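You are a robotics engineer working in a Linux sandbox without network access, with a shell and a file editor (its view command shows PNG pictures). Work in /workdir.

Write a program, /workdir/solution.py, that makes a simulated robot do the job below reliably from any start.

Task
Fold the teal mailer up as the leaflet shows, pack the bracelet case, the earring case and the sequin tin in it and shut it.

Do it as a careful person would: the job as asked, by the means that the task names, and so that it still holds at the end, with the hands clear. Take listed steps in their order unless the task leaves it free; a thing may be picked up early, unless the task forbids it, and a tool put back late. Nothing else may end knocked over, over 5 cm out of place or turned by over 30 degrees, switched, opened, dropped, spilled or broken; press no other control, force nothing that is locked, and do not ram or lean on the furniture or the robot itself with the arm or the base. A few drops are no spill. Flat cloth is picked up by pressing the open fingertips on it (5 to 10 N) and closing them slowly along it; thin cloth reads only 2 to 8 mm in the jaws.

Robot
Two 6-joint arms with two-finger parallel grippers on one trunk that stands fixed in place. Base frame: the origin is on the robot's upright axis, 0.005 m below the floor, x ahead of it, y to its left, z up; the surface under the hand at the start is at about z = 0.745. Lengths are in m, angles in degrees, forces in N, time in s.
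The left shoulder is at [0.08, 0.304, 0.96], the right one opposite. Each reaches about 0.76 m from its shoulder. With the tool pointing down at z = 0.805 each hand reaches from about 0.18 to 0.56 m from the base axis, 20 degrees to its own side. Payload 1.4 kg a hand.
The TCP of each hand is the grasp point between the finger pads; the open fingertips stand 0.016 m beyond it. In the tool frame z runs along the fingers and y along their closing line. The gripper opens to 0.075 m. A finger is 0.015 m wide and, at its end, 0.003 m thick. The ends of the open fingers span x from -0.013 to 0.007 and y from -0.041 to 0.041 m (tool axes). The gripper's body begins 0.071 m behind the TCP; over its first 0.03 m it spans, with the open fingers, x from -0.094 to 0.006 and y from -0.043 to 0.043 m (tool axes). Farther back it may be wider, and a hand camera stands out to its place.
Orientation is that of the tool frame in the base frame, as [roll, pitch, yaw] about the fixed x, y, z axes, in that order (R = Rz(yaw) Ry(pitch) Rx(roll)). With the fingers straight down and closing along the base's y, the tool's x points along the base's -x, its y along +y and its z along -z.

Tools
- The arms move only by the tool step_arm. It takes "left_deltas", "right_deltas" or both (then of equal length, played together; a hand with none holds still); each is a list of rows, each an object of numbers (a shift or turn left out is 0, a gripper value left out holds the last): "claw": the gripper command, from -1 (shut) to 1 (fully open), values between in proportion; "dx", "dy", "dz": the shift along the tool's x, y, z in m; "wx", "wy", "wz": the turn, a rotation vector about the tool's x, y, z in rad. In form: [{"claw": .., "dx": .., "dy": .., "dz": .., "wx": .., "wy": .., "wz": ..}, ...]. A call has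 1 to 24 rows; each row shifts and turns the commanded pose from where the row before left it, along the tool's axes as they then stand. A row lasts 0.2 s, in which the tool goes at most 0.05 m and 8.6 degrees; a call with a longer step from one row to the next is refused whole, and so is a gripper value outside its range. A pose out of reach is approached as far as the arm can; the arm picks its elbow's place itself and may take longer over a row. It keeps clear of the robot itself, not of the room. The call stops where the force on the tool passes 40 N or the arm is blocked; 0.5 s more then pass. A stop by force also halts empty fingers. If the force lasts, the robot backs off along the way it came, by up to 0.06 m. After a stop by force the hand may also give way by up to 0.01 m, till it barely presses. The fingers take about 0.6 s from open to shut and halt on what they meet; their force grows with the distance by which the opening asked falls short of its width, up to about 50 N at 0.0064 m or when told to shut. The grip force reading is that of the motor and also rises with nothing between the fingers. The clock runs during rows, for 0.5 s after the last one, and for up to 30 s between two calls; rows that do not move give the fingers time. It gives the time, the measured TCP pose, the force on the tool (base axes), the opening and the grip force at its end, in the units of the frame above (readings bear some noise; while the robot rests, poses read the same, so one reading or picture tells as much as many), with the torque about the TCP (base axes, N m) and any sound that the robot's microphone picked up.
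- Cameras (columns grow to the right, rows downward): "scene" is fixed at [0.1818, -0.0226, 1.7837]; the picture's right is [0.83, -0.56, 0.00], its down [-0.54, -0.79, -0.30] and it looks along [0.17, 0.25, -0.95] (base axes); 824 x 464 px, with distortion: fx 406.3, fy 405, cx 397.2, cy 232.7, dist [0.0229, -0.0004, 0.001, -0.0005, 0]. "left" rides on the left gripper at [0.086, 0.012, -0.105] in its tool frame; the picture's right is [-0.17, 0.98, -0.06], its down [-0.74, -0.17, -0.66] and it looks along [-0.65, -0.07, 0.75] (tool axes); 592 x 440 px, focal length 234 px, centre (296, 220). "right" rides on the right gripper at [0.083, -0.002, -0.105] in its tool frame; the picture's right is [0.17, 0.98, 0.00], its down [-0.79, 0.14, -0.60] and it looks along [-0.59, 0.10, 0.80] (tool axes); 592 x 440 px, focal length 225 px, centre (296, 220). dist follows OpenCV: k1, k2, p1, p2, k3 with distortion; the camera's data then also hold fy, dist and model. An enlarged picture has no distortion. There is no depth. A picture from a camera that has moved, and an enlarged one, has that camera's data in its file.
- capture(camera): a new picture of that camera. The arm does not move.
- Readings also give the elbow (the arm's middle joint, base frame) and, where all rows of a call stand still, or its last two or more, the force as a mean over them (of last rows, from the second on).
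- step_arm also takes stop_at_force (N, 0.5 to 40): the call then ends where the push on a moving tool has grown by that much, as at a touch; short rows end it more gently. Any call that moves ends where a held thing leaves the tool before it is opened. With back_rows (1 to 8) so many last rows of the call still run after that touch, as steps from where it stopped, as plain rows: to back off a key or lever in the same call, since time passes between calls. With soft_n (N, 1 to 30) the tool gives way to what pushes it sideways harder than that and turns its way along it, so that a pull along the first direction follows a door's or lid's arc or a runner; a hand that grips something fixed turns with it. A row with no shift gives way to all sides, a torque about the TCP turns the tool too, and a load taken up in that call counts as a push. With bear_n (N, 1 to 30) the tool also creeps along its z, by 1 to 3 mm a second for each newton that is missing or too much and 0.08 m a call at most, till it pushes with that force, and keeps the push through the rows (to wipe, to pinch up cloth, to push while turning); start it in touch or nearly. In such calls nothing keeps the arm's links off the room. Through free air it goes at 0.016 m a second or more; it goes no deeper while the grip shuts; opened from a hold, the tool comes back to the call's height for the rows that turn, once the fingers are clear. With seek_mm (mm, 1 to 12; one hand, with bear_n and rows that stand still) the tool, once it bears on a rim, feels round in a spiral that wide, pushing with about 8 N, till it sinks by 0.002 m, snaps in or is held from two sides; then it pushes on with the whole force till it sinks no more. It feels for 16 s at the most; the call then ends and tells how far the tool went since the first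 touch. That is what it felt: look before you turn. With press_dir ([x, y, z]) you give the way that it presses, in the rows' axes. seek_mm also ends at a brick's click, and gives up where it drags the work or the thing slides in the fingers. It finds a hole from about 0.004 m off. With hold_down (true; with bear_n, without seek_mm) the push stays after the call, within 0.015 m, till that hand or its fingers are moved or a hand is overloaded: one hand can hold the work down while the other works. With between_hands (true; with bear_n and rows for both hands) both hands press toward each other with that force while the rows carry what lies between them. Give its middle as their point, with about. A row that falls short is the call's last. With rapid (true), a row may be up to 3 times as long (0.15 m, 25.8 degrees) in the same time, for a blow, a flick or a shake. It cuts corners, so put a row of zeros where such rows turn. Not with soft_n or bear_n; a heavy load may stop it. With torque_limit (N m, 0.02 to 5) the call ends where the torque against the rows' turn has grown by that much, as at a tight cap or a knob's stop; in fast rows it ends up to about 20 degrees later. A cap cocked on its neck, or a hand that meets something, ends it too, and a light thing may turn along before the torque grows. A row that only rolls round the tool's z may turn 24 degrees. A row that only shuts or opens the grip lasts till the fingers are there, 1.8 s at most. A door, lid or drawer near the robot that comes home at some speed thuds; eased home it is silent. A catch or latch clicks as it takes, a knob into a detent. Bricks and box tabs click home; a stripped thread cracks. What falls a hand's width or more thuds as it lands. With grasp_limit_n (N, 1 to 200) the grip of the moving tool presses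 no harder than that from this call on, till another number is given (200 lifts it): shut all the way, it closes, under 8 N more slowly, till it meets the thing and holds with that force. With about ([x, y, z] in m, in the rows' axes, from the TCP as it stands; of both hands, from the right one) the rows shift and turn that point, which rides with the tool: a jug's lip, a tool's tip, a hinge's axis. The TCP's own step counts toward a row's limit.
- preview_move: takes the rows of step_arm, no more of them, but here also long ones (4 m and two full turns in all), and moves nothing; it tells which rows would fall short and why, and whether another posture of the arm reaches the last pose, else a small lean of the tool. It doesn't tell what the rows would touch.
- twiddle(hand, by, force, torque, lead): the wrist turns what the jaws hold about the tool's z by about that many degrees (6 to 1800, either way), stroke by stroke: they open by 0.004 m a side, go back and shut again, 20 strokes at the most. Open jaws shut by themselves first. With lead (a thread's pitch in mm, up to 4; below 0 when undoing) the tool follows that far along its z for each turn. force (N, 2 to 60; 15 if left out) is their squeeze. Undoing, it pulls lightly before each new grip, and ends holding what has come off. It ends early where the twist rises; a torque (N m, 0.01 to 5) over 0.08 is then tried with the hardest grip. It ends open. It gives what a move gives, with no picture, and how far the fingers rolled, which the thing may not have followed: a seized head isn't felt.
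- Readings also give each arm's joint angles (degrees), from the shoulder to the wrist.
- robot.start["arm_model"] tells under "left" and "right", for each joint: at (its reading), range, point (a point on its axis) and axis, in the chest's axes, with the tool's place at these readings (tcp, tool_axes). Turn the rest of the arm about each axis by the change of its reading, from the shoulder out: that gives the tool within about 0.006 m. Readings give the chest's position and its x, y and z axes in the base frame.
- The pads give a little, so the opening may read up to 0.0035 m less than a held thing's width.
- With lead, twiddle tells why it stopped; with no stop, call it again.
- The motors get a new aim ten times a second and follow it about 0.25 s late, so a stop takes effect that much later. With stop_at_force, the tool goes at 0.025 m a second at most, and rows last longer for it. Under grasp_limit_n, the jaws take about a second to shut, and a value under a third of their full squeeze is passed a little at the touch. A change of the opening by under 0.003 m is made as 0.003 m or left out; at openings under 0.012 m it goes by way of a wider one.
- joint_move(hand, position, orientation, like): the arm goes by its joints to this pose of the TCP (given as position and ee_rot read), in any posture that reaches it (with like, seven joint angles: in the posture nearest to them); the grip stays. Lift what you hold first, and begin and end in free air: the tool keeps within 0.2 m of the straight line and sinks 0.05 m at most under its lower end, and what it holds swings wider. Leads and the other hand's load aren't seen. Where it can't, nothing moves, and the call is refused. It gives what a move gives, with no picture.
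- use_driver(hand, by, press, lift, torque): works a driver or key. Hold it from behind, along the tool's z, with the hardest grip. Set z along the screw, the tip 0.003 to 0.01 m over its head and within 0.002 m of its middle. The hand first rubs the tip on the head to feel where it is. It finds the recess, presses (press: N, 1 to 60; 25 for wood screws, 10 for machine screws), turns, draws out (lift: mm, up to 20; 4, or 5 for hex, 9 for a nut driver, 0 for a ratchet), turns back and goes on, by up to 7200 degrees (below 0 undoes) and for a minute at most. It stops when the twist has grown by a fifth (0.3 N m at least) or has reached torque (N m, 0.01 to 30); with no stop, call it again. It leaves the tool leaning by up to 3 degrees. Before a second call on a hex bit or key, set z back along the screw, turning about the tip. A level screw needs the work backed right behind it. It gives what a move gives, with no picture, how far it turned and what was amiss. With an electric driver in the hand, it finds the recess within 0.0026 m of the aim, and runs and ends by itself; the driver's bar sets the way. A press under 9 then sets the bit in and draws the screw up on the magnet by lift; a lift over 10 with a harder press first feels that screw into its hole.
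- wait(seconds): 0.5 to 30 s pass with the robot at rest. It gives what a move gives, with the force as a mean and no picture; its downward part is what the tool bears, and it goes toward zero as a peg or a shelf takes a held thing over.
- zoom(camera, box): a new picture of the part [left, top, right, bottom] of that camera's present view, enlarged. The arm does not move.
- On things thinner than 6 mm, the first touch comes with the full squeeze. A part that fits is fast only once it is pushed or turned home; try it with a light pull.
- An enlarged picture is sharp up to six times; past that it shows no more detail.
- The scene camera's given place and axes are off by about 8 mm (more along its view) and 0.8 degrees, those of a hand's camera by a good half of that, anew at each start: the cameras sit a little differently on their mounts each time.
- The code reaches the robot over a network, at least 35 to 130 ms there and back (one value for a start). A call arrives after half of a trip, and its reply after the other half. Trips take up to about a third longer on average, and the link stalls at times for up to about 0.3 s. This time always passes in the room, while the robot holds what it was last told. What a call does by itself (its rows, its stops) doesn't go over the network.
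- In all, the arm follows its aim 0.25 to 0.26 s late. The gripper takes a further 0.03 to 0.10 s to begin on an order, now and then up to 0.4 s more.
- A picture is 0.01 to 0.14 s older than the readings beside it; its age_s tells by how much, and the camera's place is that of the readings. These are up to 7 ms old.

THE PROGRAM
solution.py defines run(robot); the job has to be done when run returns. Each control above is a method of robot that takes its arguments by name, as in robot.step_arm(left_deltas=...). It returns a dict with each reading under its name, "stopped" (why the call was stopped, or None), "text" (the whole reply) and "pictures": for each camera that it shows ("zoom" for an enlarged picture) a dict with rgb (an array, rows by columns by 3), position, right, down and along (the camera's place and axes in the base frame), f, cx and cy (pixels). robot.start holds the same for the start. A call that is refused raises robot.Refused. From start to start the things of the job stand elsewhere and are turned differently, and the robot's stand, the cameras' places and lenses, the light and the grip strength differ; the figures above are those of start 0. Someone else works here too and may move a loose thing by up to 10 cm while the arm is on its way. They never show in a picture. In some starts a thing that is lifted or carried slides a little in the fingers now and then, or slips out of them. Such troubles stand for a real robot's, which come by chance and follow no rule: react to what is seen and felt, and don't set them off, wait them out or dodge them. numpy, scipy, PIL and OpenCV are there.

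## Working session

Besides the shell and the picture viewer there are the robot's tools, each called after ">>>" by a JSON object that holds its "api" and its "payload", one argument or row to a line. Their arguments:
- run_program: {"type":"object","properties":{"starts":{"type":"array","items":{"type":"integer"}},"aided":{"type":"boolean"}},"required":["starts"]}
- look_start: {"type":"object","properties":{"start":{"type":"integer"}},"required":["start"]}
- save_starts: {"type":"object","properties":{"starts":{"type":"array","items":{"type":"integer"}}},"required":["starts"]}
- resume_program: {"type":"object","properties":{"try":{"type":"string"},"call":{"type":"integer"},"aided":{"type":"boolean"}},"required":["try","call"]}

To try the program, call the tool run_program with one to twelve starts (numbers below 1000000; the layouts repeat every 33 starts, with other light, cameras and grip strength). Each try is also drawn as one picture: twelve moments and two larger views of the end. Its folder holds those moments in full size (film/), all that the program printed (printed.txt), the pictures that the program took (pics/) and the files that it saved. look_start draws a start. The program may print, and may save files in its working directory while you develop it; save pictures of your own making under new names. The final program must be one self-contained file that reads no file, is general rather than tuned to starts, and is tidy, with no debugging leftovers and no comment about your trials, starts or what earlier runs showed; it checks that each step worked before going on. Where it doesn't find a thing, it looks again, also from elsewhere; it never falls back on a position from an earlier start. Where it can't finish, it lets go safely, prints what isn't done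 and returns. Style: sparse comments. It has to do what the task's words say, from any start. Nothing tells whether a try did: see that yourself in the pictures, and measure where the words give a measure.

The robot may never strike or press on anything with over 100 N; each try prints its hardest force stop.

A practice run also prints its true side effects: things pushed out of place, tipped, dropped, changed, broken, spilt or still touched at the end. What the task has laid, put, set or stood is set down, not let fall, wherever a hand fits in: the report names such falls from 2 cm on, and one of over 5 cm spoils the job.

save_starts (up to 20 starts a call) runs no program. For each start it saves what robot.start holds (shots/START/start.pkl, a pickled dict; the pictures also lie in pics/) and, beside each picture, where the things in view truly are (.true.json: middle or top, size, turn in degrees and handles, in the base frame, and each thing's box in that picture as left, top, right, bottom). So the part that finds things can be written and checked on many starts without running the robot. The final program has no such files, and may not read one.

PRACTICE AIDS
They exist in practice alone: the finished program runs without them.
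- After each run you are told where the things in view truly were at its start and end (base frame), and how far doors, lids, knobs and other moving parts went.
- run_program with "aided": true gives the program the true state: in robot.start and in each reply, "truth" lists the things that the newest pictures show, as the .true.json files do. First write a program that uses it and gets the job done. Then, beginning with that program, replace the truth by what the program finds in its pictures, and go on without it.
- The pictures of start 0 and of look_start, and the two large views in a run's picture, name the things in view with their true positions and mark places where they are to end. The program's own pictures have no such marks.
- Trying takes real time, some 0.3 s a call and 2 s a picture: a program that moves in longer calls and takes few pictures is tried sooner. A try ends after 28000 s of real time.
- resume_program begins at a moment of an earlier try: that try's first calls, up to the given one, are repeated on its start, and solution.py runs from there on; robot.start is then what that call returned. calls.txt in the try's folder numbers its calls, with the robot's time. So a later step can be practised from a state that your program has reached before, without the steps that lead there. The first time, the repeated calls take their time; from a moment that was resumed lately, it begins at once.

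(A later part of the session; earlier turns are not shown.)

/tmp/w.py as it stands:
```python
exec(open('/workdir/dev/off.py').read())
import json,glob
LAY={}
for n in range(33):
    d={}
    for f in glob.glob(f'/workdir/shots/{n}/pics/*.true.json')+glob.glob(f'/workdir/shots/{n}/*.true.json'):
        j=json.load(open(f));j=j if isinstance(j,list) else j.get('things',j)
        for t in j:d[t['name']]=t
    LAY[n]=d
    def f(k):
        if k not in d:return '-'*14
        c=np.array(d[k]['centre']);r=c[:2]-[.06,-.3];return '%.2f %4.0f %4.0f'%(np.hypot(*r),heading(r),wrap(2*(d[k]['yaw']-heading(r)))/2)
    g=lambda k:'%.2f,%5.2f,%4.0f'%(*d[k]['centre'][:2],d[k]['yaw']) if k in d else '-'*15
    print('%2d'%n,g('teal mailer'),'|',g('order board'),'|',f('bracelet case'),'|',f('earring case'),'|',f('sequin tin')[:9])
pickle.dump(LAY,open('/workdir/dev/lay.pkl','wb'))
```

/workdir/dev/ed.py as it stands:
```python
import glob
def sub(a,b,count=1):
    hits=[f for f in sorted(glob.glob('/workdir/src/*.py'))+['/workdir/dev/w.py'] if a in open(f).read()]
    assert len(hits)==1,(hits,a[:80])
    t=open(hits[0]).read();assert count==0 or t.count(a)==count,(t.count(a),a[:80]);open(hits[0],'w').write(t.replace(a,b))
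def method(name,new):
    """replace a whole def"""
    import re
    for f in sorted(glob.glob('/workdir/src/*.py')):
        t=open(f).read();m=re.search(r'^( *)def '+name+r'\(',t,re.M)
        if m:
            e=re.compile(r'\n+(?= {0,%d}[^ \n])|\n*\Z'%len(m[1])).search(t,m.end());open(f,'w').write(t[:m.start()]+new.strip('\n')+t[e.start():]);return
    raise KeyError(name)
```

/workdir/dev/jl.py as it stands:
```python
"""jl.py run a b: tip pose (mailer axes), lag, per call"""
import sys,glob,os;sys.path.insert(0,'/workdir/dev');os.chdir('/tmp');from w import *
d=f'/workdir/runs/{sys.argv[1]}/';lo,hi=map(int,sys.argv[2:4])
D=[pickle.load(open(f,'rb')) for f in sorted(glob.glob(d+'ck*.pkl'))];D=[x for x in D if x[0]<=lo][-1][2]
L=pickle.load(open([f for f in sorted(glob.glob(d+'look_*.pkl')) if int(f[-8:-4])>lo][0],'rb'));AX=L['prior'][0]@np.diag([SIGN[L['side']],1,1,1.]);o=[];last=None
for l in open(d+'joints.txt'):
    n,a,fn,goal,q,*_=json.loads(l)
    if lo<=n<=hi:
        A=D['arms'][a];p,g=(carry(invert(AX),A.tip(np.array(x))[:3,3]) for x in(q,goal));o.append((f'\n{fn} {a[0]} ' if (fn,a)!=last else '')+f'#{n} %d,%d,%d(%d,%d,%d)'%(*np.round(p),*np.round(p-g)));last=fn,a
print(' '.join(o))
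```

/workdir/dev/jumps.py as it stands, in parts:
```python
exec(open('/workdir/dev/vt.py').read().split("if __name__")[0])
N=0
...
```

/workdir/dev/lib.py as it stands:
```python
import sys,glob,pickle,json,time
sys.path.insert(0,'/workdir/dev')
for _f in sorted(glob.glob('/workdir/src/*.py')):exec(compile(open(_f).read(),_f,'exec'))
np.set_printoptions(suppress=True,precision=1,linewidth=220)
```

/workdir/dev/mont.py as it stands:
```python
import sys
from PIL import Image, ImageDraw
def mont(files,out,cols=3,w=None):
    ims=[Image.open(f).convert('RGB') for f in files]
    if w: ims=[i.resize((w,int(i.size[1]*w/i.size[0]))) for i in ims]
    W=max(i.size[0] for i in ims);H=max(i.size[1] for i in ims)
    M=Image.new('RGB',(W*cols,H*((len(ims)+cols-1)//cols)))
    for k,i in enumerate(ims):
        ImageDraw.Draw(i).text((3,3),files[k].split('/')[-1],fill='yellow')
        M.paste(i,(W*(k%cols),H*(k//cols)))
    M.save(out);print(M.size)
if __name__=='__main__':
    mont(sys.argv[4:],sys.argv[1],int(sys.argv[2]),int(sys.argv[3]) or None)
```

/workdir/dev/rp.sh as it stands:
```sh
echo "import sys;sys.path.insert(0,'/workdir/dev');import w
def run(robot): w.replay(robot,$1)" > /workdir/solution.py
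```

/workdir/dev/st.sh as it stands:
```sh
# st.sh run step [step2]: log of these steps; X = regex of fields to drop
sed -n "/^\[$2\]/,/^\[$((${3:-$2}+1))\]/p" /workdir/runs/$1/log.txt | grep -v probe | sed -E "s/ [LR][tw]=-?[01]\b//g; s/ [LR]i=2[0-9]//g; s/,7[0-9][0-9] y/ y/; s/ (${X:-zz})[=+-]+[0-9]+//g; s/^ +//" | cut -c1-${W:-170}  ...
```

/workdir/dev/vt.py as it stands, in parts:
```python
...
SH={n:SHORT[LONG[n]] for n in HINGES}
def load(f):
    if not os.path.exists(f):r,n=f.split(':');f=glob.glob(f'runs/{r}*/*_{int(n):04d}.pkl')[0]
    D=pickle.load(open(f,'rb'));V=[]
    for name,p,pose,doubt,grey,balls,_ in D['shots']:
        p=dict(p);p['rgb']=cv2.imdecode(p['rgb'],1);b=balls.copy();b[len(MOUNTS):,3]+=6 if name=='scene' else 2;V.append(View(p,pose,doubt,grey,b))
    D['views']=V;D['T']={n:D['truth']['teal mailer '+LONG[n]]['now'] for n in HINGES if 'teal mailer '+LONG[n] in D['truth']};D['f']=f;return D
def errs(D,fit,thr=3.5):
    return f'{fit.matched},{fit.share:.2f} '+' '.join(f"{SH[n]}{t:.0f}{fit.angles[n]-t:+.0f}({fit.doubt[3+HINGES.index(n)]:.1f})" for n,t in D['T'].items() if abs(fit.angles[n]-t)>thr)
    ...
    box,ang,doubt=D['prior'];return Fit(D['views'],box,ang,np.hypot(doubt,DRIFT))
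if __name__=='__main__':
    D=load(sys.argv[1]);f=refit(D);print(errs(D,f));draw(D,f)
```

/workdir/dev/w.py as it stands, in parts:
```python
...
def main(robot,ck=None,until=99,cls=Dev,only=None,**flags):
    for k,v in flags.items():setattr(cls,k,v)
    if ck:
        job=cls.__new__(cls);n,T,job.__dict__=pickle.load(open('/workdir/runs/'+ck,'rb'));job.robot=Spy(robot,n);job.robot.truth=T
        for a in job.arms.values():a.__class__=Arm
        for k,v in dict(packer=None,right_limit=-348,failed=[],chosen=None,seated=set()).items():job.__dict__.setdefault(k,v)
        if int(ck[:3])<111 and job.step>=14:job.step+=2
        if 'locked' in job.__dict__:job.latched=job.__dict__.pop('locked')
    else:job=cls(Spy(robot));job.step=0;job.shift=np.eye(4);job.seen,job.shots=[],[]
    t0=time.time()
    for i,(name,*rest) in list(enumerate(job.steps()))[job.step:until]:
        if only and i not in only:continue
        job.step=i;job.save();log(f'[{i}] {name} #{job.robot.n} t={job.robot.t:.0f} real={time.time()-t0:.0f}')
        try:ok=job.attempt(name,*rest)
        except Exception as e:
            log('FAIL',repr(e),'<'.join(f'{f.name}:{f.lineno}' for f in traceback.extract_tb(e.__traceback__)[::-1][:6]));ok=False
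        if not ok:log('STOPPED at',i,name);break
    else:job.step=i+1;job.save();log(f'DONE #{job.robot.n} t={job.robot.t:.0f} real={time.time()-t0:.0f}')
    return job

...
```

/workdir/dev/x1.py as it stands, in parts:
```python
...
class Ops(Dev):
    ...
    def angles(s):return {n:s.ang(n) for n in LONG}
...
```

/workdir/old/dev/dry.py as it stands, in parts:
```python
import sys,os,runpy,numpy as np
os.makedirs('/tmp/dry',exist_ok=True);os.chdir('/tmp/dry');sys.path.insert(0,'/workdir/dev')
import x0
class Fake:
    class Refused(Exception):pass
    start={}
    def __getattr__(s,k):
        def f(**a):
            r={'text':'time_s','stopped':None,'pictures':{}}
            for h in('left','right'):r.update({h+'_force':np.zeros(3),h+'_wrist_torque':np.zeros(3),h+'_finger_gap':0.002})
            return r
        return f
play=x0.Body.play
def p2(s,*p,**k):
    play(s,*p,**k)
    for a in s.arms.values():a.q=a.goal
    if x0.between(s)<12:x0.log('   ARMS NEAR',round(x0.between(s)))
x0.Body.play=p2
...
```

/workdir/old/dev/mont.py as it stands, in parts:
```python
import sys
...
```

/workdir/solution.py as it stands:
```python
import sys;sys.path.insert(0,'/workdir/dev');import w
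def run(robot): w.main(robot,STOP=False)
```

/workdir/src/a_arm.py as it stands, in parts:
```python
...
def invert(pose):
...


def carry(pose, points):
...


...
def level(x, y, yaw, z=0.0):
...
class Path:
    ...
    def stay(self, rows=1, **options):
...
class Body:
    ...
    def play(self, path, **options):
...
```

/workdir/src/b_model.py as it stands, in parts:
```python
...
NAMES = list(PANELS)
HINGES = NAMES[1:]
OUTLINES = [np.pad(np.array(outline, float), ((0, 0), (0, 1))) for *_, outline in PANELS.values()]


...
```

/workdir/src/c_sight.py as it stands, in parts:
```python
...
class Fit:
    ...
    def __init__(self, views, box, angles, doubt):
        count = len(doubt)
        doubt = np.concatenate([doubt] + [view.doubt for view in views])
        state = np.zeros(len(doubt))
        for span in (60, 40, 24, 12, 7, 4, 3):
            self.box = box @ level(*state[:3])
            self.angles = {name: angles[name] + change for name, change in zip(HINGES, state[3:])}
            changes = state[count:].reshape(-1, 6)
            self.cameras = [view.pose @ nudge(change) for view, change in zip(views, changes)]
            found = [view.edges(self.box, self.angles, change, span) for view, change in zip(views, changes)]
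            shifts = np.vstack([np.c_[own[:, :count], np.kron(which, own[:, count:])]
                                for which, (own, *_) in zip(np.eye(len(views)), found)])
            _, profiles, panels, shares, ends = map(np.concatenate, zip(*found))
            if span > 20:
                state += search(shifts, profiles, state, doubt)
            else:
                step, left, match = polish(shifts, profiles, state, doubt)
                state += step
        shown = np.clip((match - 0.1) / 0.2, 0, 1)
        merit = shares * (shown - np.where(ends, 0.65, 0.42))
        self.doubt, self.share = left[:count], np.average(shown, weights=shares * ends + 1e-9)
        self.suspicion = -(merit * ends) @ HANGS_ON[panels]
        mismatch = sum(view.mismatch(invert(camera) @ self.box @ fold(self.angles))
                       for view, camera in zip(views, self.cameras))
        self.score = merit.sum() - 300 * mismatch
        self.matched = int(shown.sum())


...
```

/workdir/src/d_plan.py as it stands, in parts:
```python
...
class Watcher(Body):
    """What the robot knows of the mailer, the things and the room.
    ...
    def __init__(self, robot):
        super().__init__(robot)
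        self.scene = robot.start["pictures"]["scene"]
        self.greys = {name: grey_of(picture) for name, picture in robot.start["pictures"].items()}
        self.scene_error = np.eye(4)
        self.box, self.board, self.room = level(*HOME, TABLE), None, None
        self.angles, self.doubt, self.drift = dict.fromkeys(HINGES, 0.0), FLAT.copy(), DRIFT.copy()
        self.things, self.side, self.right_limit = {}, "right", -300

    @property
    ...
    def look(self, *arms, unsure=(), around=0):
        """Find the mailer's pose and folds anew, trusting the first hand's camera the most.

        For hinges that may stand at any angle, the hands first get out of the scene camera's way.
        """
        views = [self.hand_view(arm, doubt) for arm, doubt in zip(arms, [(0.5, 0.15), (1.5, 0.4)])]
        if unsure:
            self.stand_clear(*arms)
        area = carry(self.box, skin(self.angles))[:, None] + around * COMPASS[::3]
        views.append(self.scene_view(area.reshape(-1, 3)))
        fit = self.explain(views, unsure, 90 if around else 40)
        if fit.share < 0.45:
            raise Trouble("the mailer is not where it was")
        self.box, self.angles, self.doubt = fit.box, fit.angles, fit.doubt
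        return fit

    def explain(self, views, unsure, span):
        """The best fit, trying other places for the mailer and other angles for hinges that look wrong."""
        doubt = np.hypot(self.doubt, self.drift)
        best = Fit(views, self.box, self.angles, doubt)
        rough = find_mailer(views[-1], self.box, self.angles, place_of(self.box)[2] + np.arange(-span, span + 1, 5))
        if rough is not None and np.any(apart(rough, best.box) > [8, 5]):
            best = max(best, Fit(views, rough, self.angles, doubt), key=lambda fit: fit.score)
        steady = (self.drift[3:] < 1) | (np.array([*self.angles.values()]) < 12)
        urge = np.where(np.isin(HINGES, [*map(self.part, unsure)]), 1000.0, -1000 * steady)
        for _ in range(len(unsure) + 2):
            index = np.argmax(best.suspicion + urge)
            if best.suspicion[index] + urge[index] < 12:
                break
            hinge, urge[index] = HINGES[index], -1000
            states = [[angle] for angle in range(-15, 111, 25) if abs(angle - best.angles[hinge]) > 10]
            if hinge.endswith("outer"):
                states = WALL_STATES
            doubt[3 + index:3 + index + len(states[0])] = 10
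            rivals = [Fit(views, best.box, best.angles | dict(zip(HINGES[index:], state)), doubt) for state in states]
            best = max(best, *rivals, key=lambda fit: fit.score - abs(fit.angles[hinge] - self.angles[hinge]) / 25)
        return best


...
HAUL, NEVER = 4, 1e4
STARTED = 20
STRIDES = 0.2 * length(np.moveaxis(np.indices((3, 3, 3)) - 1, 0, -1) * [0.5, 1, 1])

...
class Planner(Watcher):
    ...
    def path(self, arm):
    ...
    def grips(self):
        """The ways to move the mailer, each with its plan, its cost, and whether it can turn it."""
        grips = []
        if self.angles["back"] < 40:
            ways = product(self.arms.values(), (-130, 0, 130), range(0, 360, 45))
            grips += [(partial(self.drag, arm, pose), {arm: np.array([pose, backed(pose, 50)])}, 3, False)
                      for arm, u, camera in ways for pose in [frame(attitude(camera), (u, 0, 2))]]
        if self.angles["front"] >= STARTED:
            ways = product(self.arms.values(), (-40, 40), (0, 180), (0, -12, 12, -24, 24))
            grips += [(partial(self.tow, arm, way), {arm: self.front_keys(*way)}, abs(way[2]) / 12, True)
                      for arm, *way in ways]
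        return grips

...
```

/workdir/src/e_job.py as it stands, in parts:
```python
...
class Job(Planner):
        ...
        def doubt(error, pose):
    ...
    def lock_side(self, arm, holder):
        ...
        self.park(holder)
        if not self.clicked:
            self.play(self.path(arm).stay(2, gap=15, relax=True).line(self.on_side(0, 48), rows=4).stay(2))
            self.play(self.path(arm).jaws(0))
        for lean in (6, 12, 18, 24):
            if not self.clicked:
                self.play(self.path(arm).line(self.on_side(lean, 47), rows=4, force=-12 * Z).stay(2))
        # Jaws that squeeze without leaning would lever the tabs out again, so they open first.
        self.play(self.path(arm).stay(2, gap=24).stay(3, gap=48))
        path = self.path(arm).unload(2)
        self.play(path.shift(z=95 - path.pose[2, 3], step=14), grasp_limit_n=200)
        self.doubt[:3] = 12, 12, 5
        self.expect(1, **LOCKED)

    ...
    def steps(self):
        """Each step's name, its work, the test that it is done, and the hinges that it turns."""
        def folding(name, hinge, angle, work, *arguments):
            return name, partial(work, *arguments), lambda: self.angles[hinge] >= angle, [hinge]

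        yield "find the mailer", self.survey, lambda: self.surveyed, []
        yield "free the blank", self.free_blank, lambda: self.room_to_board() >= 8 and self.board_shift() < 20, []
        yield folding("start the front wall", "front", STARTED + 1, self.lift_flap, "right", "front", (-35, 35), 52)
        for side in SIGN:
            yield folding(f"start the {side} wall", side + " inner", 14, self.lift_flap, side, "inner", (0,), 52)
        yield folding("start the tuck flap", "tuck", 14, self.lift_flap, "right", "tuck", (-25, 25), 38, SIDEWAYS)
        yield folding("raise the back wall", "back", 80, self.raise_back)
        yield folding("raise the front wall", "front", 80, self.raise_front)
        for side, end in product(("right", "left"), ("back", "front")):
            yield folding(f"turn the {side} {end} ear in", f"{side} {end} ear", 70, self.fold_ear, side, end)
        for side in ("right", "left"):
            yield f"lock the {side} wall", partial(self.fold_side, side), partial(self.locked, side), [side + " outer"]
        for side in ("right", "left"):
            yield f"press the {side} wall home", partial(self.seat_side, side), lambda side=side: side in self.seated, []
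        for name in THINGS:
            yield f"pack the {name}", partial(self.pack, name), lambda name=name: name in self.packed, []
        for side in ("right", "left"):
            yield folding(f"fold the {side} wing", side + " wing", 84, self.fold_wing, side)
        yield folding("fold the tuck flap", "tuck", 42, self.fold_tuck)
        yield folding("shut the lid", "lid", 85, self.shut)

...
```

```bash
cd /workdir; cat > dev/riv.py <<'EOF'
"""riv.py hinge run:n ...: scores of rival angles"""
exec(open('/workdir/dev/vt.py').read().split("if __name__")[0])
h=sys.argv[1].replace('_',' ');i=HINGES.index(h)
for f in sys.argv[2:]:
    D=load(f);box,ang,doubt=D['prior'];doubt=np.hypot(doubt,D['drift']);b=Fit(D['views'],box,ang,doubt);doubt[3+i]=10
    R=[Fit(D['views'],b.box,b.angles|{h:a},doubt) for a in range(-15,111,25)]
    print(f,'true',round(D['T'].get(h,99)),f'fit {b.angles[h]:.0f} susp {b.suspicion[i]:.0f} score {b.score:.0f}:',*[f'{r.angles[h]:.0f}:{r.score-b.score:+.0f}' for r in R])
EOF
python3 dev/riv.py tuck 119_start16:{607,616,763,767} 119_start22:{568,748} 117_start13:711 106_start6:782; python3 dev/riv.py front 119_start24:{92,96};  python3 dev/riv.py right_front_ear 119_start26:{293,332}; python3 dev/vt.py 119_start16:607
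```

```text
119_start16:607 true 99 fit 28 susp 13 score -97: -15:-71 13:+11 35:-1 69:+20 91:+20 119:+19
119_start16:616 true 99 fit 70 susp -1 score -71: -15:-93 13:-12 34:-20 69:+0 92:-1 117:-1
119_start16:763 true 99 fit 72 susp 3 score -138: 12:-0 13:+1 22:+4 60:-11 97:-19 121:-12
119_start16:767 true 22 fit 72 susp 6 score -158: -15:-111 21:+21 22:+20 66:+1 91:+6 121:+14
119_start22:568 true 17 fit 20 susp 13 score -64: -15:-97 19:-2 40:+9 64:+6 80:+6 119:-29
119_start22:748 true 99 fit 51 susp 12 score -185: 8:+21 9:+22 35:+9 69:-1 94:+9 121:+13
117_start13:711 true 66 fit 70 susp -10 score -101: -15:-135 27:-31 69:-0 70:-1 71:-0 110:-13
106_start6:782 true 49 fit 88 susp 0 score -131: -19:-37 3:-39 19:-33 61:+1 85:-5 111:-4
119_start24:92 true 99 fit 36 susp -9 score -8: -13:+3 -12:+3 36:-0 37:-0 38:-0 103:-40
119_start24:96 true 36 fit -18 susp -5 score 12: -20:-0 35:+7 36:+7 37:+8 79:-100 96:-113
119_start26:293 true -12 fit 6 susp -1 score -37: -15:+3 7:+0 33:-4 61:-6 92:-3 101:-4
119_start26:332 true -12 fit -12 susp -2 score -1: -13:+0 -12:+0 33:-21 67:-22 92:-16 97:-16
515,0.76 
```

View /workdir/dev/a.png

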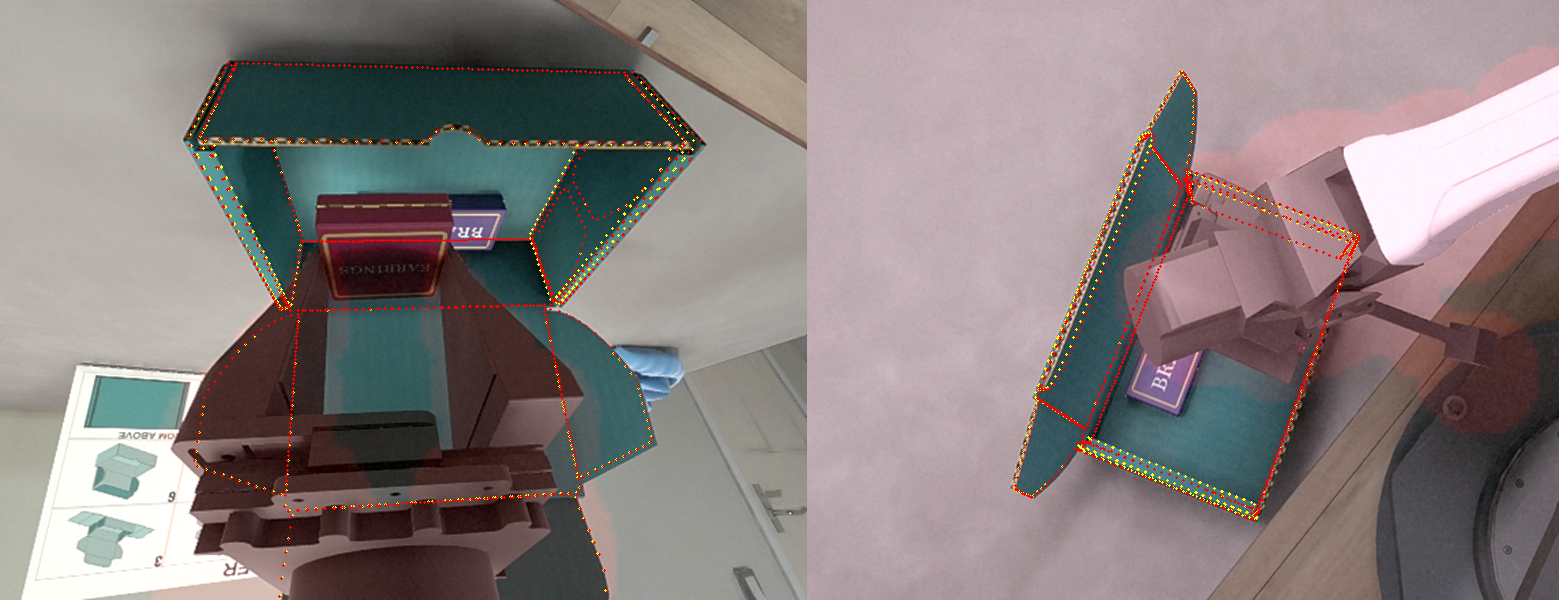

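```bash
cd /workdir; cat > /tmp/e1.py <<'EOF'
import sys;sys.path.insert(0,'/workdir/dev')
from ed import *
sub('''            hinge, urge[index] = HINGES[index], -1000
''','''            hinge, reluctance = HINGES[index], 0.04 if urge[index] > 0 else 14 / doubt[3 + index] ** 2
            urge[index] = -1000
''')
sub('''            best = max(best, *rivals, key=lambda fit: fit.score - abs(fit.angles[hinge] - self.angles[hinge]) / 25)
''','''            best = max(best, *rivals,
                       key=lambda fit: fit.score - reluctance * abs(fit.angles[hinge] - self.angles[hinge]))
''')
sub('''HINGES = NAMES[1:]
''','''HINGES = NAMES[1:]
LOWEST = np.array([-2 if PANELS[name][0] == "floor" else -180 for name in HINGES])
''')
sub('''            self.box = box @ level(*state[:3])
            self.angles = {''','''            state[3:count] = np.maximum(state[3:count], LOWEST - [*angles.values()])
            self.box = box @ level(*state[:3])
            self.angles = {''')
sub('''        self.box, self.angles, self.doubt = fit.box, fit.angles, fit.doubt
''','''        self.box, self.angles, self.doubt = fit.box, fit.angles, fit.doubt
        self.towable |= self.angles["front"] > 20.5
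''')
sub('''        self.things, self.side, self.right_limit = {}, "right", -300
''','''        self.things, self.side, self.right_limit, self.towable = {}, "right", -300, False
''')
sub('''        if self.angles["front"] >= STARTED:
''','''        if self.towable:
''')
sub('''STARTED = 20
''','')
sub('''        yield folding("start the front wall", "front", STARTED + 1, self.lift_flap, "right", "front", (-35, 35), 52)
''','''        yield ("start the front wall", partial(self.lift_flap, "right", "front", (-35, 35), 52),
               lambda: self.towable, ["front"])
''')
sub('''seated=set()).items()''','''seated=set(),towable=job.step>2).items()''')
EOF
python3 /tmp/e1.py; grep -n STARTED src/* dev/dry.py; for s in 18 26; do grep -B14 "do not catch" runs/119_start$s/log.txt | cut -c1-90 | tr -s ' \n' ' '; echo; done; grep -h '!! stopped' runs/119_start{18,21,22}/log.txt | cut -c1-100
```

```text
 station 70>15 L374,363,-87 #33 359,254,745 y-87 |476,0.99 e-1,-2,-0 #38 368,384,745 y-92 |498,0.99 e-3,-2,0 station 10 r l,90,-35,45 #41 368,384,745 y-92 |457,0.99 e-1,-1,0 probe -4.0: +-1.7 f5 dz1.7 Fz27 probe -2.8: +-0.8 f6 dz1.9 Fz22 probe -1.6: +-0.8 f1 dz0.8 Fz23 probe -0.4: +-1.1 f1 dz0.3 Fz22 probe 0.8: +-2.0 f0 dz2.3 Fz24 probe 2.0: +-2.2 f0 dz3.7 Fz24 probe 3.2: +-2.5 f0 dz5.4 Fz22 probe 4.4: +-2.5 f0 dz7.1 Fz23 probe 5.6: +-3.1 f0 dz8.3 Fz22 TROUBLE Trouble('the fingers do not catch the flap') lift_flap:193<attempt:845 
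 station 6428>15 L368,339,-88 #33 327,155,741 y-90 |400,0.99 e-3,1,0 #39 365,367,741 y-97 |429,0.97 e-6,-1,-0 station 6 r l,90,-35,45 #42 365,367,741 y-97 |416,0.99 e-6,1,-0 probe -4.0: +-2.2 f6 dz0.8 Fz29 probe -2.8: +-0.9 f1 dz1.0 Fz25 probe -1.6: +-0.5 f0 dz0.1 Fz23 probe -0.4: +-1.8 f0 dz1.0 Fz24 probe 0.8: +-1.3 f0 dz2.8 Fz24 probe 2.0: +-2.0 f0 dz4.0 Fz24 probe 3.2: +-1.4 f0 dz5.3 Fz23 probe 4.4: +-1.6 f0 dz6.8 Fz23 probe 5.6: +-1.6 f0 dz7.9 Fz22 TROUBLE Trouble('the fingers do not catch the flap') lift_flap:193<attempt:845 -- probe -2.8: +5.6 f9 dz1.2 Fz25 #83 367,367,741 y-97 F=20 |404,0.99 e-6,-1,-0 [3] start the left wall #83 t=158 real=251 station 0 l l,-90,0,52 #86 367,367,741 y-97 F=20 |434,0.96 e-5,-1,-0 probe -4.0: +-3.1 f0 dz0.9 Fz26 probe -2.8: +-2.0 f5 dz1.0 Fz22 probe -1.6: +-1.4 f4 dz0.9 Fz24 probe -0.4: +-2.0 f2 dz0.9 Fz24 probe 0.8: +-0.4 f0 dz0.8 Fz23 probe 2.0: +-0.4 f0 dz0.2 Fz23 probe 3.2: +-0.8 f0 dz1.1 Fz23 probe 4.4: +-0.4 f0 dz1.8 Fz22 probe 5.6: +-3.3 f0 dz2.5 Fz22 TROUBLE Trouble('the fingers do not catch the flap') lift_flap:193<attempt:845 
  #436 !! stopped in row 3 (left hand): the force on the tool passed its limit at 40 N (the readings
  #168 !! stopped in row 2 (left hand): the force on the tool passed its limit at 41 N (the readings
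  #434 !! stopped in row 2 (right hand): the force on the tool passed its limit at 65 N (the reading
```

```bash
cd /workdir; python3 dev/jl.py 119_start22 424 437; python3 - <<'EOF'
import json,glob
for l in open('/workdir/runs/119_start22/joints.txt'):
    n,a,fn,goal,q,sl,load,_,F=json.loads(l)
    if 426<=n<=437:print(n,a,fn,load,F)
import collections,numpy as np
M=collections.defaultdict(list)
for f in glob.glob('/workdir/runs/11[79]_*/joints.txt'):
    m=collections.defaultdict(float)
    for l in open(f):
        n,a,fn,goal,q,sl,load,_,F=json.loads(l);m[fn]=max(m[fn],np.linalg.norm(F))
    for k,v in m.items():M[k].append(v)
print({k:(int(np.median(v)),int(max(v))) for k,v in M.items() if max(v)>27})
EOF
grep -n "^43[0-6]" runs/119_start22/calls.txt | cut -c1-200; grep -c . runs/119_start22/trace.txt; grep -h '!! stopped.*force' runs/1[01]*/log.txt | sed -E 's/.*limit at ([0-9]+) N.*/\1/' | sort -n | tr '\n' ' '; grep "^43[0-5]\|#43[0-5]" runs/119_start22/trace.txt | cut -c1-300
```

```text
lock_side r #424 99,-17,68(3,1,2) #425 78,-17,63(4,1,2) #426 91,-14,42(-4,4,20) 
lock_side l #427 -59,-61,107(-1,2,2) 
travel l #428 -315,142,236(0,1,1) 
lock_side r #429 95,-18,44(0,0,-4) #430 95,-18,44(0,0,-4) #431 90,-19,38(-5,-1,-9) #432 90,-19,39(-6,-1,-8) #433 85,-17,38(-10,1,-9) 
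let_go l #437 -315,142,236(0,0,0)
426 right lock_side [0.0, 0.0, -0.0, 0.3, -0.07, 0.1, 0.47, -1.02, -0.19] [-0.3, -1.3, 7.2]
427 left lock_side [0.0, 0.0, 0.0, 0.0, 0.0, 0.0, 0.0, 0.0, 0.0] [-0.1, -1.4, -2.8]
428 left travel [0.0, 0.0, 0.0, 0.0, 0.0, 0.0, 0.0, 0.0, 0.0] [-5.6, -6.0, -4.1]
429 right lock_side [0.0, 0.0, 0.0, 0.0, 0.0, 0.0, 0.0, 0.0, 0.0] [0.8, 1.2, -0.4]
430 right lock_side [0.0, 0.0, 0.0, 0.0, 0.0, 0.0, 0.0, 0.0, 0.0] [1.2, 1.7, 0.4]
431 right lock_side [0.0, 0.0, -12.0, 0.0, 0.0, 0.0, 0.0, 0.0, 0.0] [-2.2, -6.4, 10.5]
432 right lock_side [0.0, 0.0, -12.0, 0.0, 0.0, 0.0, 0.0, 0.0, 0.0] [1.2, -2.0, 11.2]
433 right lock_side [0.0, 0.0, -12.0, 0.0, 0.0, 0.0, 0.0, 0.0, 0.0] [2.1, -0.8, 11.8]
437 left let_go [0.0, 0.0, 0.0, 0.0, 0.0, 0.0, 0.0, 0.0, 0.0] [0.7, 1.0, 0.3]
{'lift_flap': (28, 32), 'press_on': (27, 31), 'take_front': (8, 35), 'clamp': (7, 37), 'lock_side': (15, 33)}
430:430 834.9 s step_arm
431:431 836.8 s step_arm
432:432 838.6 s step_arm
433:433 840.5 s step_arm
434:434 841.4 s step_arm
435:435 842.2 s joint_move
436:436 843.1 s joint_move
781
40 40 40 40 40 40 41 41 42 42 44 45 46 46 46 50 65 #430 371,225,743 y-51 t1 B=83 F=89 L=-8 Lbe=82 Lfe=82 Rbe=90 Rfe=90 Ri=110 Ro=90 Rt=70
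#431 371,227,741 y-50 B=83 F=89 L=-8 Lbe=82 Lfe=82 Rbe=90 Rfe=90 Ri=108 Ro=90 Rt=72
#432 371,229,741 y-50 B=84 F=89 L=-8 Lbe=82 Lfe=82 Rbe=90 Rfe=90 Ri=102 Ro=90 Rt=79
#433 368,234,741 y-50 B=84 F=89 L=-8 Lbe=82 Lfe=82 Rbe=90 Rfe=90 Ri=97 Ro=90 Rt=83
#434 355,227,741 y-50 B=88 F=88 L=-8 Lbe=82 Lfe=82 Rbe=90 Rfe=90 Ri=97 Ro=90 Rt=83
#435 355,227,741 y-50 B=88 F=88 L=-8 Lbe=82 Lfe=82 Rbe=90 Rfe=90 Ri=97 Ro=90 Rt=83
```

```bash
cd /workdir; bash dev/rp.sh "'119_start22',432,434,'zoom right',1"; python3 dev/jl.py 119_start21 160 170; python3 dev/jl.py 119_start18 428 438; grep "#16[4-9]" runs/119_start21/trace.txt | cut -c1-100;  grep "#43[1-6]" runs/119_start18/trace.txt | cut -c1-100; python3 - <<'EOF'
import json
for r,lo,hi in (('21',164,168),('18',431,436)):
  for l in open(f'/workdir/runs/119_start{r}/joints.txt'):
    n,a,fn,goal,q,sl,load,_,F=json.loads(l)
    if lo<=n<=hi:print(n,a,fn,load,F)
EOF
```

```text
press_on r #162 32,-36,4(0,3,2) 
raise_back l #163 31,314,7(0,-3,3) #164 32,316,7(0,-2,3) #165 32,315,7(0,-2,3) #166 28,308,7(-4,24,3) #167 29,306,6(-3,22,3)

travel l #428 -36,-63,88(4,2,1) 
take_front l #431 -37,-67,72(2,-1,0) #432 -40,-65,72(-1,2,0) #433 -39,-69,39(1,-3,0) 
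clamp l #434 -36,-64,37(3,-1,0) 
tow l #435 -28,-66,37(2,1,-1)
#164 368,187,734 y4 F=26 T=16
#165 368,187,734 y4 F=26 T=16
#166 368,187,734 y4 F=26 T=16
#167 368,187,734 y4 F=26 T=16
#168 368,187,734 y4 F=26 T=16
#169 368,187,734 y4 F=26 T=16
#431 417,178,745 y-73 B=79 F=84 L=-11 Lbe=85 Lfe=83 Li=22 Lt=1 Rbe=83 Rfe=83
#432 417,178,745 y-73 B=79 F=84 L=-11 Lbe=85 Lfe=83 Li=22 Lt=1 Rbe=83 Rfe=83
#433 417,178,745 y-73 B=79 F=84 L=-11 Lbe=85 Lfe=83 Li=22 Lt=1 Rbe=83 Rfe=83
#434 416,174,746 y-73 B=79 F=90 L=-11 Lbe=85 Lfe=83 Li=22 Lt=1 Rbe=83 Rfe=83
#435 421,177,746 y-65 B=79 F=90 L=-11 Lbe=85 Lfe=83 Li=22 Lt=1 Rbe=83 Rfe=83
#436 422,176,745 y-64 B=79 F=90 L=-11 Lbe=85 Lfe=83 Li=22 Lt=1 Rbe=83 Rfe=83
164 left raise_back [0.0, 0.0, 0.0, -0.13, 0.48, -0.52, -0.01, 0.34, -0.14] [-0.1, -1.4, 1.9]
165 left raise_back [0.0, 0.0, 0.0, -0.1, 0.39, -0.16, -0.9, 0.59, -0.28] [2.6, 4.2, 3.6]
166 left raise_back [0.0, 0.0, 0.0, -0.06, 0.55, -0.2, -1.4, 1.01, -0.34] [-1.6, 9.9, 6.4]
167 left raise_back [0.0, 0.0, 0.0, 1.05, 1.64, 0.75, -0.23, -0.7, -0.35] [-2.9, 11.7, 12.5]
431 left take_front [0.0, 0.0, 0.0, 0.0, 0.0, 0.0, 0.0, 0.0, 0.0] [1.2, 0.0, 1.4]
432 left take_front [0.0, 0.0, 0.0, -0.14, -0.28, 0.33, -0.17, 0.29, -0.25] [2.1, -2.5, -1.7]
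433 left take_front [0.0, 0.0, 0.0, -0.03, -0.49, 0.5, -0.25, 0.03, 0.06] [-0.4, -0.3, 1.5]
434 left clamp [0.0, 0.0, 0.0, -0.03, -0.49, 0.5, -0.25, 0.03, 0.06] [-2.5, 0.7, 0.3]
435 left tow [0.0, 0.0, 0.0, -0.03, -0.49, 0.5, -0.25, 0.03, 0.06] [-3.3, 2.3, -0.5]
```

>>> {"api": "resume_program", "payload": {
  "try": "119_start22",
  "call": 432,
  "aided": true
}}

```text
start 22: the program ran to its end; ended at 853 s after 33 calls; force stops 0; side effects: mailer is still touched; mailer right inner is still touched; mailer front is still touched; picture: runs/120_start22/film.png
truly, at the start (base frame, m): teal mailer middle [0.428, 0.252, 0.741], turned -101.0 degrees; bracelet case middle [0.55, -0.058, 0.757], turned 6.0 degrees; teal mailer inside top [0.432, 0.252, 0.743], turned -101.0 degrees; earring case middle [0.449, -0.055, 0.757], turned 164.0 degrees; sequin tin middle [0.362, -0.089, 0.757], turned 165.0 degrees; teal mailer right front ear middle [0.316, 0.149, 0.741], turned to -0.0 degrees (shut 90.0, open 0.0); teal mailer front wall middle [0.337, 0.269, 0.741], turned to 0.0 degrees (shut 90.0, open 0.0); teal mailer right outer wall middle [0.404, 0.125, 0.741], turned to 0.0 degrees (shut 90.0, open 0.0); teal mailer right wall top middle [0.398, 0.09, 0.741], turned to 0.0 degrees (shut 90.0, open 0.0); teal mailer right inner wall middle [0.392, 0.057, 0.741], turned to 0.0 degrees (shut 90.0, open 0.0); order board middle [0.484, -0.077, 0.744], turned -92.0 degrees; teal mailer right back ear middle [0.496, 0.115, 0.741], turned to 0.0 degrees (shut 90.0, open 0.0); teal mailer back wall middle [0.52, 0.235, 0.741], turned to -0.0 degrees (shut 90.0, open 0.0); teal mailer left front ear middle [0.36, 0.39, 0.741], turned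 to -0.0 degrees (shut 90.0, open 0.0); teal mailer left outer wall middle [0.452, 0.38, 0.741], turned to 0.0 degrees (shut 90.0, open 0.0); teal mailer left wall top middle [0.458, 0.415, 0.741], turned to 0.0 degrees (shut 90.0, open 0.0)
truly, at the end (base frame, m): teal mailer middle [0.355, 0.224, 0.741], turned -50.0 degrees; bracelet case middle [0.55, -0.058, 0.757], turned 6.0 degrees; teal mailer inside top [0.358, 0.227, 0.743], turned -50.0 degrees; earring case middle [0.449, -0.052, 0.757], turned 162.0 degrees; sequin tin middle [0.362, -0.089, 0.757], turned 165.0 degrees; teal mailer right front ear middle [0.389, 0.129, 0.773], turned to 89.5 degrees (shut 90.0, open 0.0); teal mailer right outer wall middle [0.418, 0.149, 0.773], turned to 89.6 degrees (shut 90.0, open 0.0); teal mailer right inner wall middle [0.414, 0.154, 0.774], turned to 95.0 degrees (shut 90.0, open 0.0); teal mailer right wall top middle [0.416, 0.151, 0.805], turned to 84.8 degrees (shut 90.0, open 0.0); teal mailer right back ear middle [0.443, 0.174, 0.772], turned to 89.5 degrees (shut 90.0, open 0.0); teal mailer front wall middle [0.307, 0.184, 0.773], turned to 87.7 degrees (shut 90.0, open 0.0); teal mailer back wall middle [0.403, 0.264, 0.773], turned to 88.0 degrees (shut 90.0, open 0.0); teal mailer right lid wing middle [0.483, 0.187, 0.864], turned to 0.1 degrees (shut 90.0, open 0.0); teal mailer lid middle [0.412, 0.272, 0.863], turned to -8.5 degrees (shut 90.0, open 0.0); teal mailer left front ear middle [0.265, 0.277, 0.773], turned to 82.3 degrees (shut 90.0, open 0.0); teal mailer left back ear middle [0.319, 0.323, 0.772], turned to 82.0 degrees (shut 90.0, open 0.0)
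truly, parts that move: teal mailer right front ear turns from 90 (shut) to 0 (open) degrees: -0 at the start, -36.4 to 153.3 on the way, 89.5 at the end; teal mailer front wall turns from 90 (shut) to 0 (open) degrees: 0 at the start, 0 to 150.9 on the way, 87.7 at the end; teal mailer right outer wall turns from 90 (shut) to 0 (open) degrees: 0 at the start, 0 to 90.4 on the way, 89.6 at the end; teal mailer right wall top turns from 90 (shut) to 0 (open) degrees: 0 at the start, -0.9 to 102.4 on the way, 84.8 at the end; teal mailer right inner wall turns from 90 (shut) to 0 (open) degrees: 0 at the start, -2.4 to 116.9 on the way, 95 at the end; teal mailer right back ear turns from 90 (shut) to 0 (open) degrees: 0 at the start, -57.8 to 156.8 on the way, 89.5 at the end; teal mailer back wall turns from 90 (shut) to 0 (open) degrees: -0 at the start, -0.2 to 155.1 on the way, 88 at the end; teal mailer left front ear turns from 90 (shut) to 0 (open) degrees: -0 at the start, -36.4 to 153.3 on the way, 82.3 at the end
```

```bash
cd /workdir; X='[LR][bf]e|[LR][ito]' N=12 bash dev/st.sh 119_start21 6 | cut -c1-120; python3 dev/jl.py 119_start21 171 195 | cut -c1-400; ls runs/119_start21/pics | awk -F_ '$1>=165 && $1<=200' | tr '\n' ' '
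```

```text
[6] raise the back wall #143 t=294 real=399
station 3176>5 R374,175,1
#147 374,250 y-16 F=23 |454,0.95 e-0,4,0
#155 368,186 y4 F=26 T=16 |465,0.92 e1,2,-0
station 0 l l
#161 368,186 y4 F=26 T=16 |620,0.91 e-1,3,-0
#168 !! stopped in row 2 (left hand): the force on the tool passed its limit at 41 N (the readings are from after the st
TROUBLE Trouble('stopped in row 2 (left hand): the force on the tool passed its limit at 41 N (the readings are from aft
#177 370,175 y4 T=16 |316,0.94 e0,1,-0 B+7 L-7 Rw-5
thing earring case [-0.8 -0.5 -0. ]
thing sequin tin [ 2.7 -0.6  0. ]
thing bracelet case [-0.1  0.1  0. ]

let_go l #171 27,293,11(1,-4,4) #172 34,313,76(1,1,0) 
let_go r #173 26,-33,14(-1,2,4) #174 28,-54,74(1,0,-2) 
travel l #175 60,380,233(1,0,-2) 
travel r #176 105,-480,233(3,0,-2) 
travel l #179 31,306,41(1,-1,0) 
travel r #180 27,-52,72(0,0,0) 
press_on r #184 29,-49,4(0,3,2) 
raise_back l #185 31,304,7(0,0,3) #186 31,304,7(0,0,3) #187 31,304,7(0,0,3) #188 24,292,7(-6,20,3) #189 24,290,7(-6,19,3) #190 25,280,8(-6,9,-13) #191 26,269,25(-5,0,-10) #192 43,245,58(13,-19,3) #193 41,238,77(11,-18,1) #194 33,240,100(3,-4,0) #195 31,228,123(1,0,0)
172_left.json 172_left.png 173_zoom.json 173_zoom.png 177_right.json 177_right.png 178_zoom.json 178_zoom.png 186_right.json 186_right.png 187_zoom.json 187_zoom.png 191_left.json 191_left.png 192_right.json 192_right.png 193_zoom.json 193_zoom.png 
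```

```bash
cd /workdir; P=runs/119_start21/pics; ls $P | awk -F_ '$1>=150 && $1<=250' | grep png | tr '\n' ' '; python3 dev/mont.py /tmp/m.png 2 750 $P/191_left.png $P/193_zoom.png; grep "#18[5-9]\|#19[0-3]" runs/119_start21/trace.txt | cut -c1-100
```

```text
150_zoom.png 159_left.png 160_zoom.png 162_left.png 163_zoom.png 172_left.png 173_zoom.png 177_right.png 178_zoom.png 186_right.png 187_zoom.png 191_left.png 192_right.png 193_zoom.png 211_zoom.png 212_scene.png 215_left.png 216_right.png 217_zoom.png 241_left.png 242_zoom.png (1500, 557)
#185 370,176,734 y4 F=26 T=16
#186 370,176,734 y4 F=26 T=16
#187 370,176,734 y4 F=26 T=16
#188 370,176,734 y4 F=26 T=16
#189 370,176,734 y4 F=26 T=16
#190 370,175,734 y4 F=26 T=18
#191 370,175,734 y4 F=26 T=39
#192 371,173,734 y5 B=7 F=26 L=9 T=33
#193 371,173,734 y5 B=12 F=26 L=11 T=27
```

View /tmp/m.png

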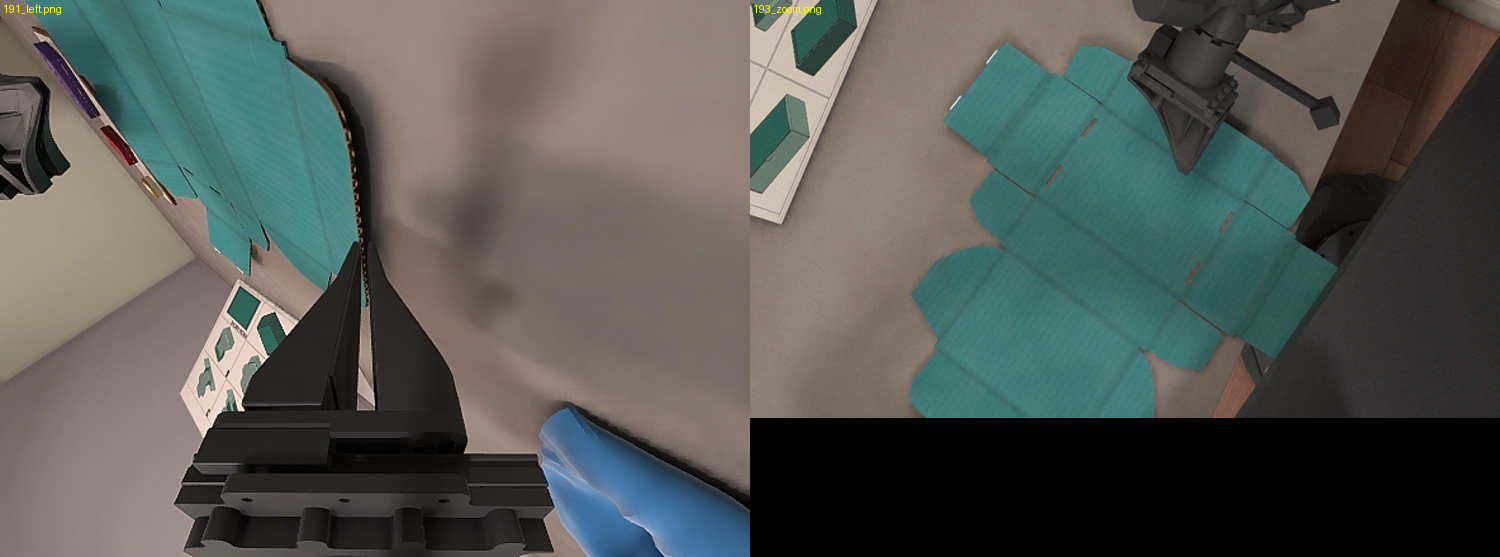

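```bash
cd /workdir; cat > /tmp/t3.py <<'EOF'
import sys,glob,os;sys.path.insert(0,'/workdir/dev');os.chdir('/tmp');from w import *
for d in sorted(glob.glob('/workdir/runs/11[79]_*')):
    if not os.path.exists(d+'/ck07.pkl'):continue
    lo,_,D=pickle.load(open(d+'/ck06.pkl','rb'));o=[]
    J=[json.loads(l) for l in open(d+'/joints.txt')];J=[j for j in J if j[2]=='raise_back'][:6]
    L=pickle.load(open([f for f in sorted(glob.glob(d+'/look_*.pkl')) if int(f[-8:-4])>J[0][0]][0],'rb'));AX=L['prior'][0]
    for n,a,fn,goal,q,*_,F in J:
        A=D['arms'][a];p,g=(carry(invert(AX),A.tip(np.array(x))[:3,3]) for x in(q,goal));o.append('%d,%d(%d,%d)F%d'%(p[1],round(p[2]),*np.round(p-g)[1:],F[2]))
    print(d[-10:],*o)
EOF
python3 /tmp/t3.py
```

```text
17_start10 316,5(0,1)F3 314,5(-2,1)F1 316,6(0,1)F-1 294,5(11,2)F1 293,5(10,1)F7 293,8(10,-8)F-1
17_start11 316,6(0,2)F3 316,6(0,1)F2 316,6(0,2)F1 296,6(13,2)F3 295,6(12,2)F8 295,6(12,-3)F3
17_start13 315,8(-1,3)F1 314,8(-2,3)F4 315,7(-1,2)F4 300,7(17,3)F4 296,6(13,2)F6 296,7(13,-11)F2
17_start14 316,6(0,2)F4 314,6(-2,2)F2 315,6(-1,2)F3 299,6(16,2)F3 296,5(13,2)F6 294,6(12,-9)F4
17_start15 314,4(-2,-1)F2 317,5(1,1)F1 317,4(1,0)F0 294,3(11,-1)F1 293,3(10,-1)F3 289,10(7,-6)F-1
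17_start16 316,5(0,0)F2 316,5(0,1)F1 317,5(1,1)F1 298,5(15,1)F2 297,4(14,0)F6 295,9(12,-7)F0
17_start17 317,1(1,-3)F0 315,5(-1,0)F0 294,4(11,0)F0 293,3(10,-1)F0 288,16(6,-3)F0 283,31(3,-2)F-2
117_start9 316,6(0,2)F4 317,7(1,2)F2 316,6(0,2)F2 297,6(15,2)F4 296,5(13,1)F7 296,7(13,-12)F0
19_start12 314,2(-2,-3)F1 317,5(1,0)F1 315,3(-1,-2)F-1 293,3(10,0)F0 293,3(10,0)F0 290,10(8,-5)F-1
19_start16 318,4(2,0)F1 316,5(0,1)F0 316,5(0,0)F1 298,5(15,1)F1 297,4(15,0)F4 295,8(12,-7)F1
19_start17 316,4(1,-1)F0 318,4(2,0)F1 312,3(-4,-2)F-2 295,3(12,-1)F-1 293,5(10,1)F0 290,14(8,-4)F-1
19_start18 314,6(-2,1)F4 314,5(-2,1)F2 314,6(-1,1)F1 296,5(13,1)F1 292,5(9,1)F6 291,6(9,-9)F0
19_start19 315,2(-1,-2)F2 314,3(-2,-2)F-1 318,5(2,0)F-2 294,3(11,-1)F-1 293,3(10,-1)F3 290,11(7,-5)F0
19_start20 317,6(1,2)F5 317,5(1,1)F2 317,6(1,1)F0 291,6(8,2)F1 290,6(7,2)F5 287,7(4,-10)F0
19_start21 313,7(-3,3)F4 314,7(-2,3)F1 314,7(-2,3)F3 307,7(24,3)F6 305,6(22,3)F12 304,7(0,3)F6
19_start22 314,6(-2,1)F2 317,6(1,1)F2 316,6(1,1)F4 295,6(12,2)F2 294,5(11,1)F6 293,6(11,-10)F0
19_start23 315,3(-1,-1)F1 318,4(2,0)F0 313,4(-3,0)F0 293,2(10,-2)F0 293,2(10,-1)F1 289,14(6,-2)F-1
19_start25 314,4(-2,0)F1 317,4(1,0)F1 293,3(10,-1)F-1 292,3(9,-1)F3 289,11(7,-5)F-1 284,28(3,-3)F-1
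19_start26 318,7(2,3)F3 318,7(2,3)F2 318,7(2,3)F4 300,7(17,3)F4 298,6(15,2)F9 297,6(14,-6)F4
```

```bash
cd /workdir; grep -n "reluctance\|LOWEST\|towable" src/*.py | cut -c1-140; cat > /tmp/e1.py <<'EOF'
import sys;sys.path.insert(0,'/workdir/dev')
from ed import *
sub('''        self.play(self.path(arm).stay(2, gap=24).stay(3, gap=48))
''','''        self.play(self.path(arm).stay(gap=13).stay(gap=17).stay(gap=21).stay(gap=28).stay(3, gap=48))
''')
EOF
python3 /tmp/e1.py; cat > dev/ex.py <<'EOF'
"""ex.py run:n ...: explain again"""
exec(open('/workdir/dev/vt.py').read().split("if __name__")[0])
for f in sys.argv[1:]:
    D=load(f);W=Watcher.__new__(Watcher);W.box,W.angles,W.doubt=D['prior'];W.drift,W.side=D['drift'],D['side']
    fit=W.explain(D['views'],D['unsure'],40);print(f,errs(D,fit),'|',*[f'{SH[h]}{W.angles[h]:.0f}>{fit.angles[h]:.0f}' for h in HINGES if abs(W.angles[h]-fit.angles[h])>6])
EOF
python3 dev/ex.py 119_start16:607 119_start22:568 119_start24:92 106_start6:{782,804,830} 117_start17:682 119_start26:332 117_start10:269 117_start14:254
```

```text
src/b_model.py:42:LOWEST = np.array([-2 if PANELS[name][0] == "floor" else -180 for name in HINGES])
src/c_sight.py:153:            state[3:count] = np.maximum(state[3:count], LOWEST - [*angles.values()])
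src/d_plan.py:26:        self.things, self.side, self.right_limit, self.towable = {}, "right", -300, False
src/d_plan.py:91:        self.towable |= self.angles["front"] > 20.5
src/d_plan.py:107:            hinge, reluctance = HINGES[index], 0.04 if urge[index] > 0 else 14 / doubt[3 + index] ** 2
src/d_plan.py:115:                       key=lambda fit: fit.score - reluctance * abs(fit.angles[hinge] - self.angles[hinge]))
src/d_plan.py:226:        if self.towable:
src/e_job.py:802:               lambda: self.towable, ["front"])
119_start16:607 563,0.85  | T27>13
119_start22:568 325,0.73 T17+22(1.3) Rw0-4(0.9) | T17>40
119_start24:92 371,0.99 Lo0+6(5.2) Lt-0-5(8.7) Li-0-5(8.7) | F23>-2
106_start6:782 655,0.95 Lt81-4(0.5) Li98+4(0.5) Rt73+4(0.4) Ri106-5(0.4) | L89>54 T88>46
106_start6:804 660,0.90 Lt81-4(0.5) Li98+4(0.5) Rt73+4(0.4) Ri106-5(0.4) | L89>56 T88>47
106_start6:830 471,0.88 Lt81-4(0.5) Li98+4(0.5) Rw93+5(10.2) | L56>75
117_start17:682 486,0.96  | Lfe83>65 Lo90>24 Lt76>47 Li103>19
119_start26:332 895,0.94  | Rfe6>-12
117_start10:269 904,0.97  | Rbe84>-30
117_start14:254 613,0.96  | F88>49 Lfe-25>-1 Rfe-25>-3
```

```bash
cd /workdir; python3 dev/vt.py 119_start24:96
```

```text
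394,0.80 F36-38(3.6) Lfe0+4(5.7) Lo0+4(2.5) Lt-0-4(7.0) Li-0-4(7.4) Rfe0+5(3.0) Rbe0-4(2.9)
```

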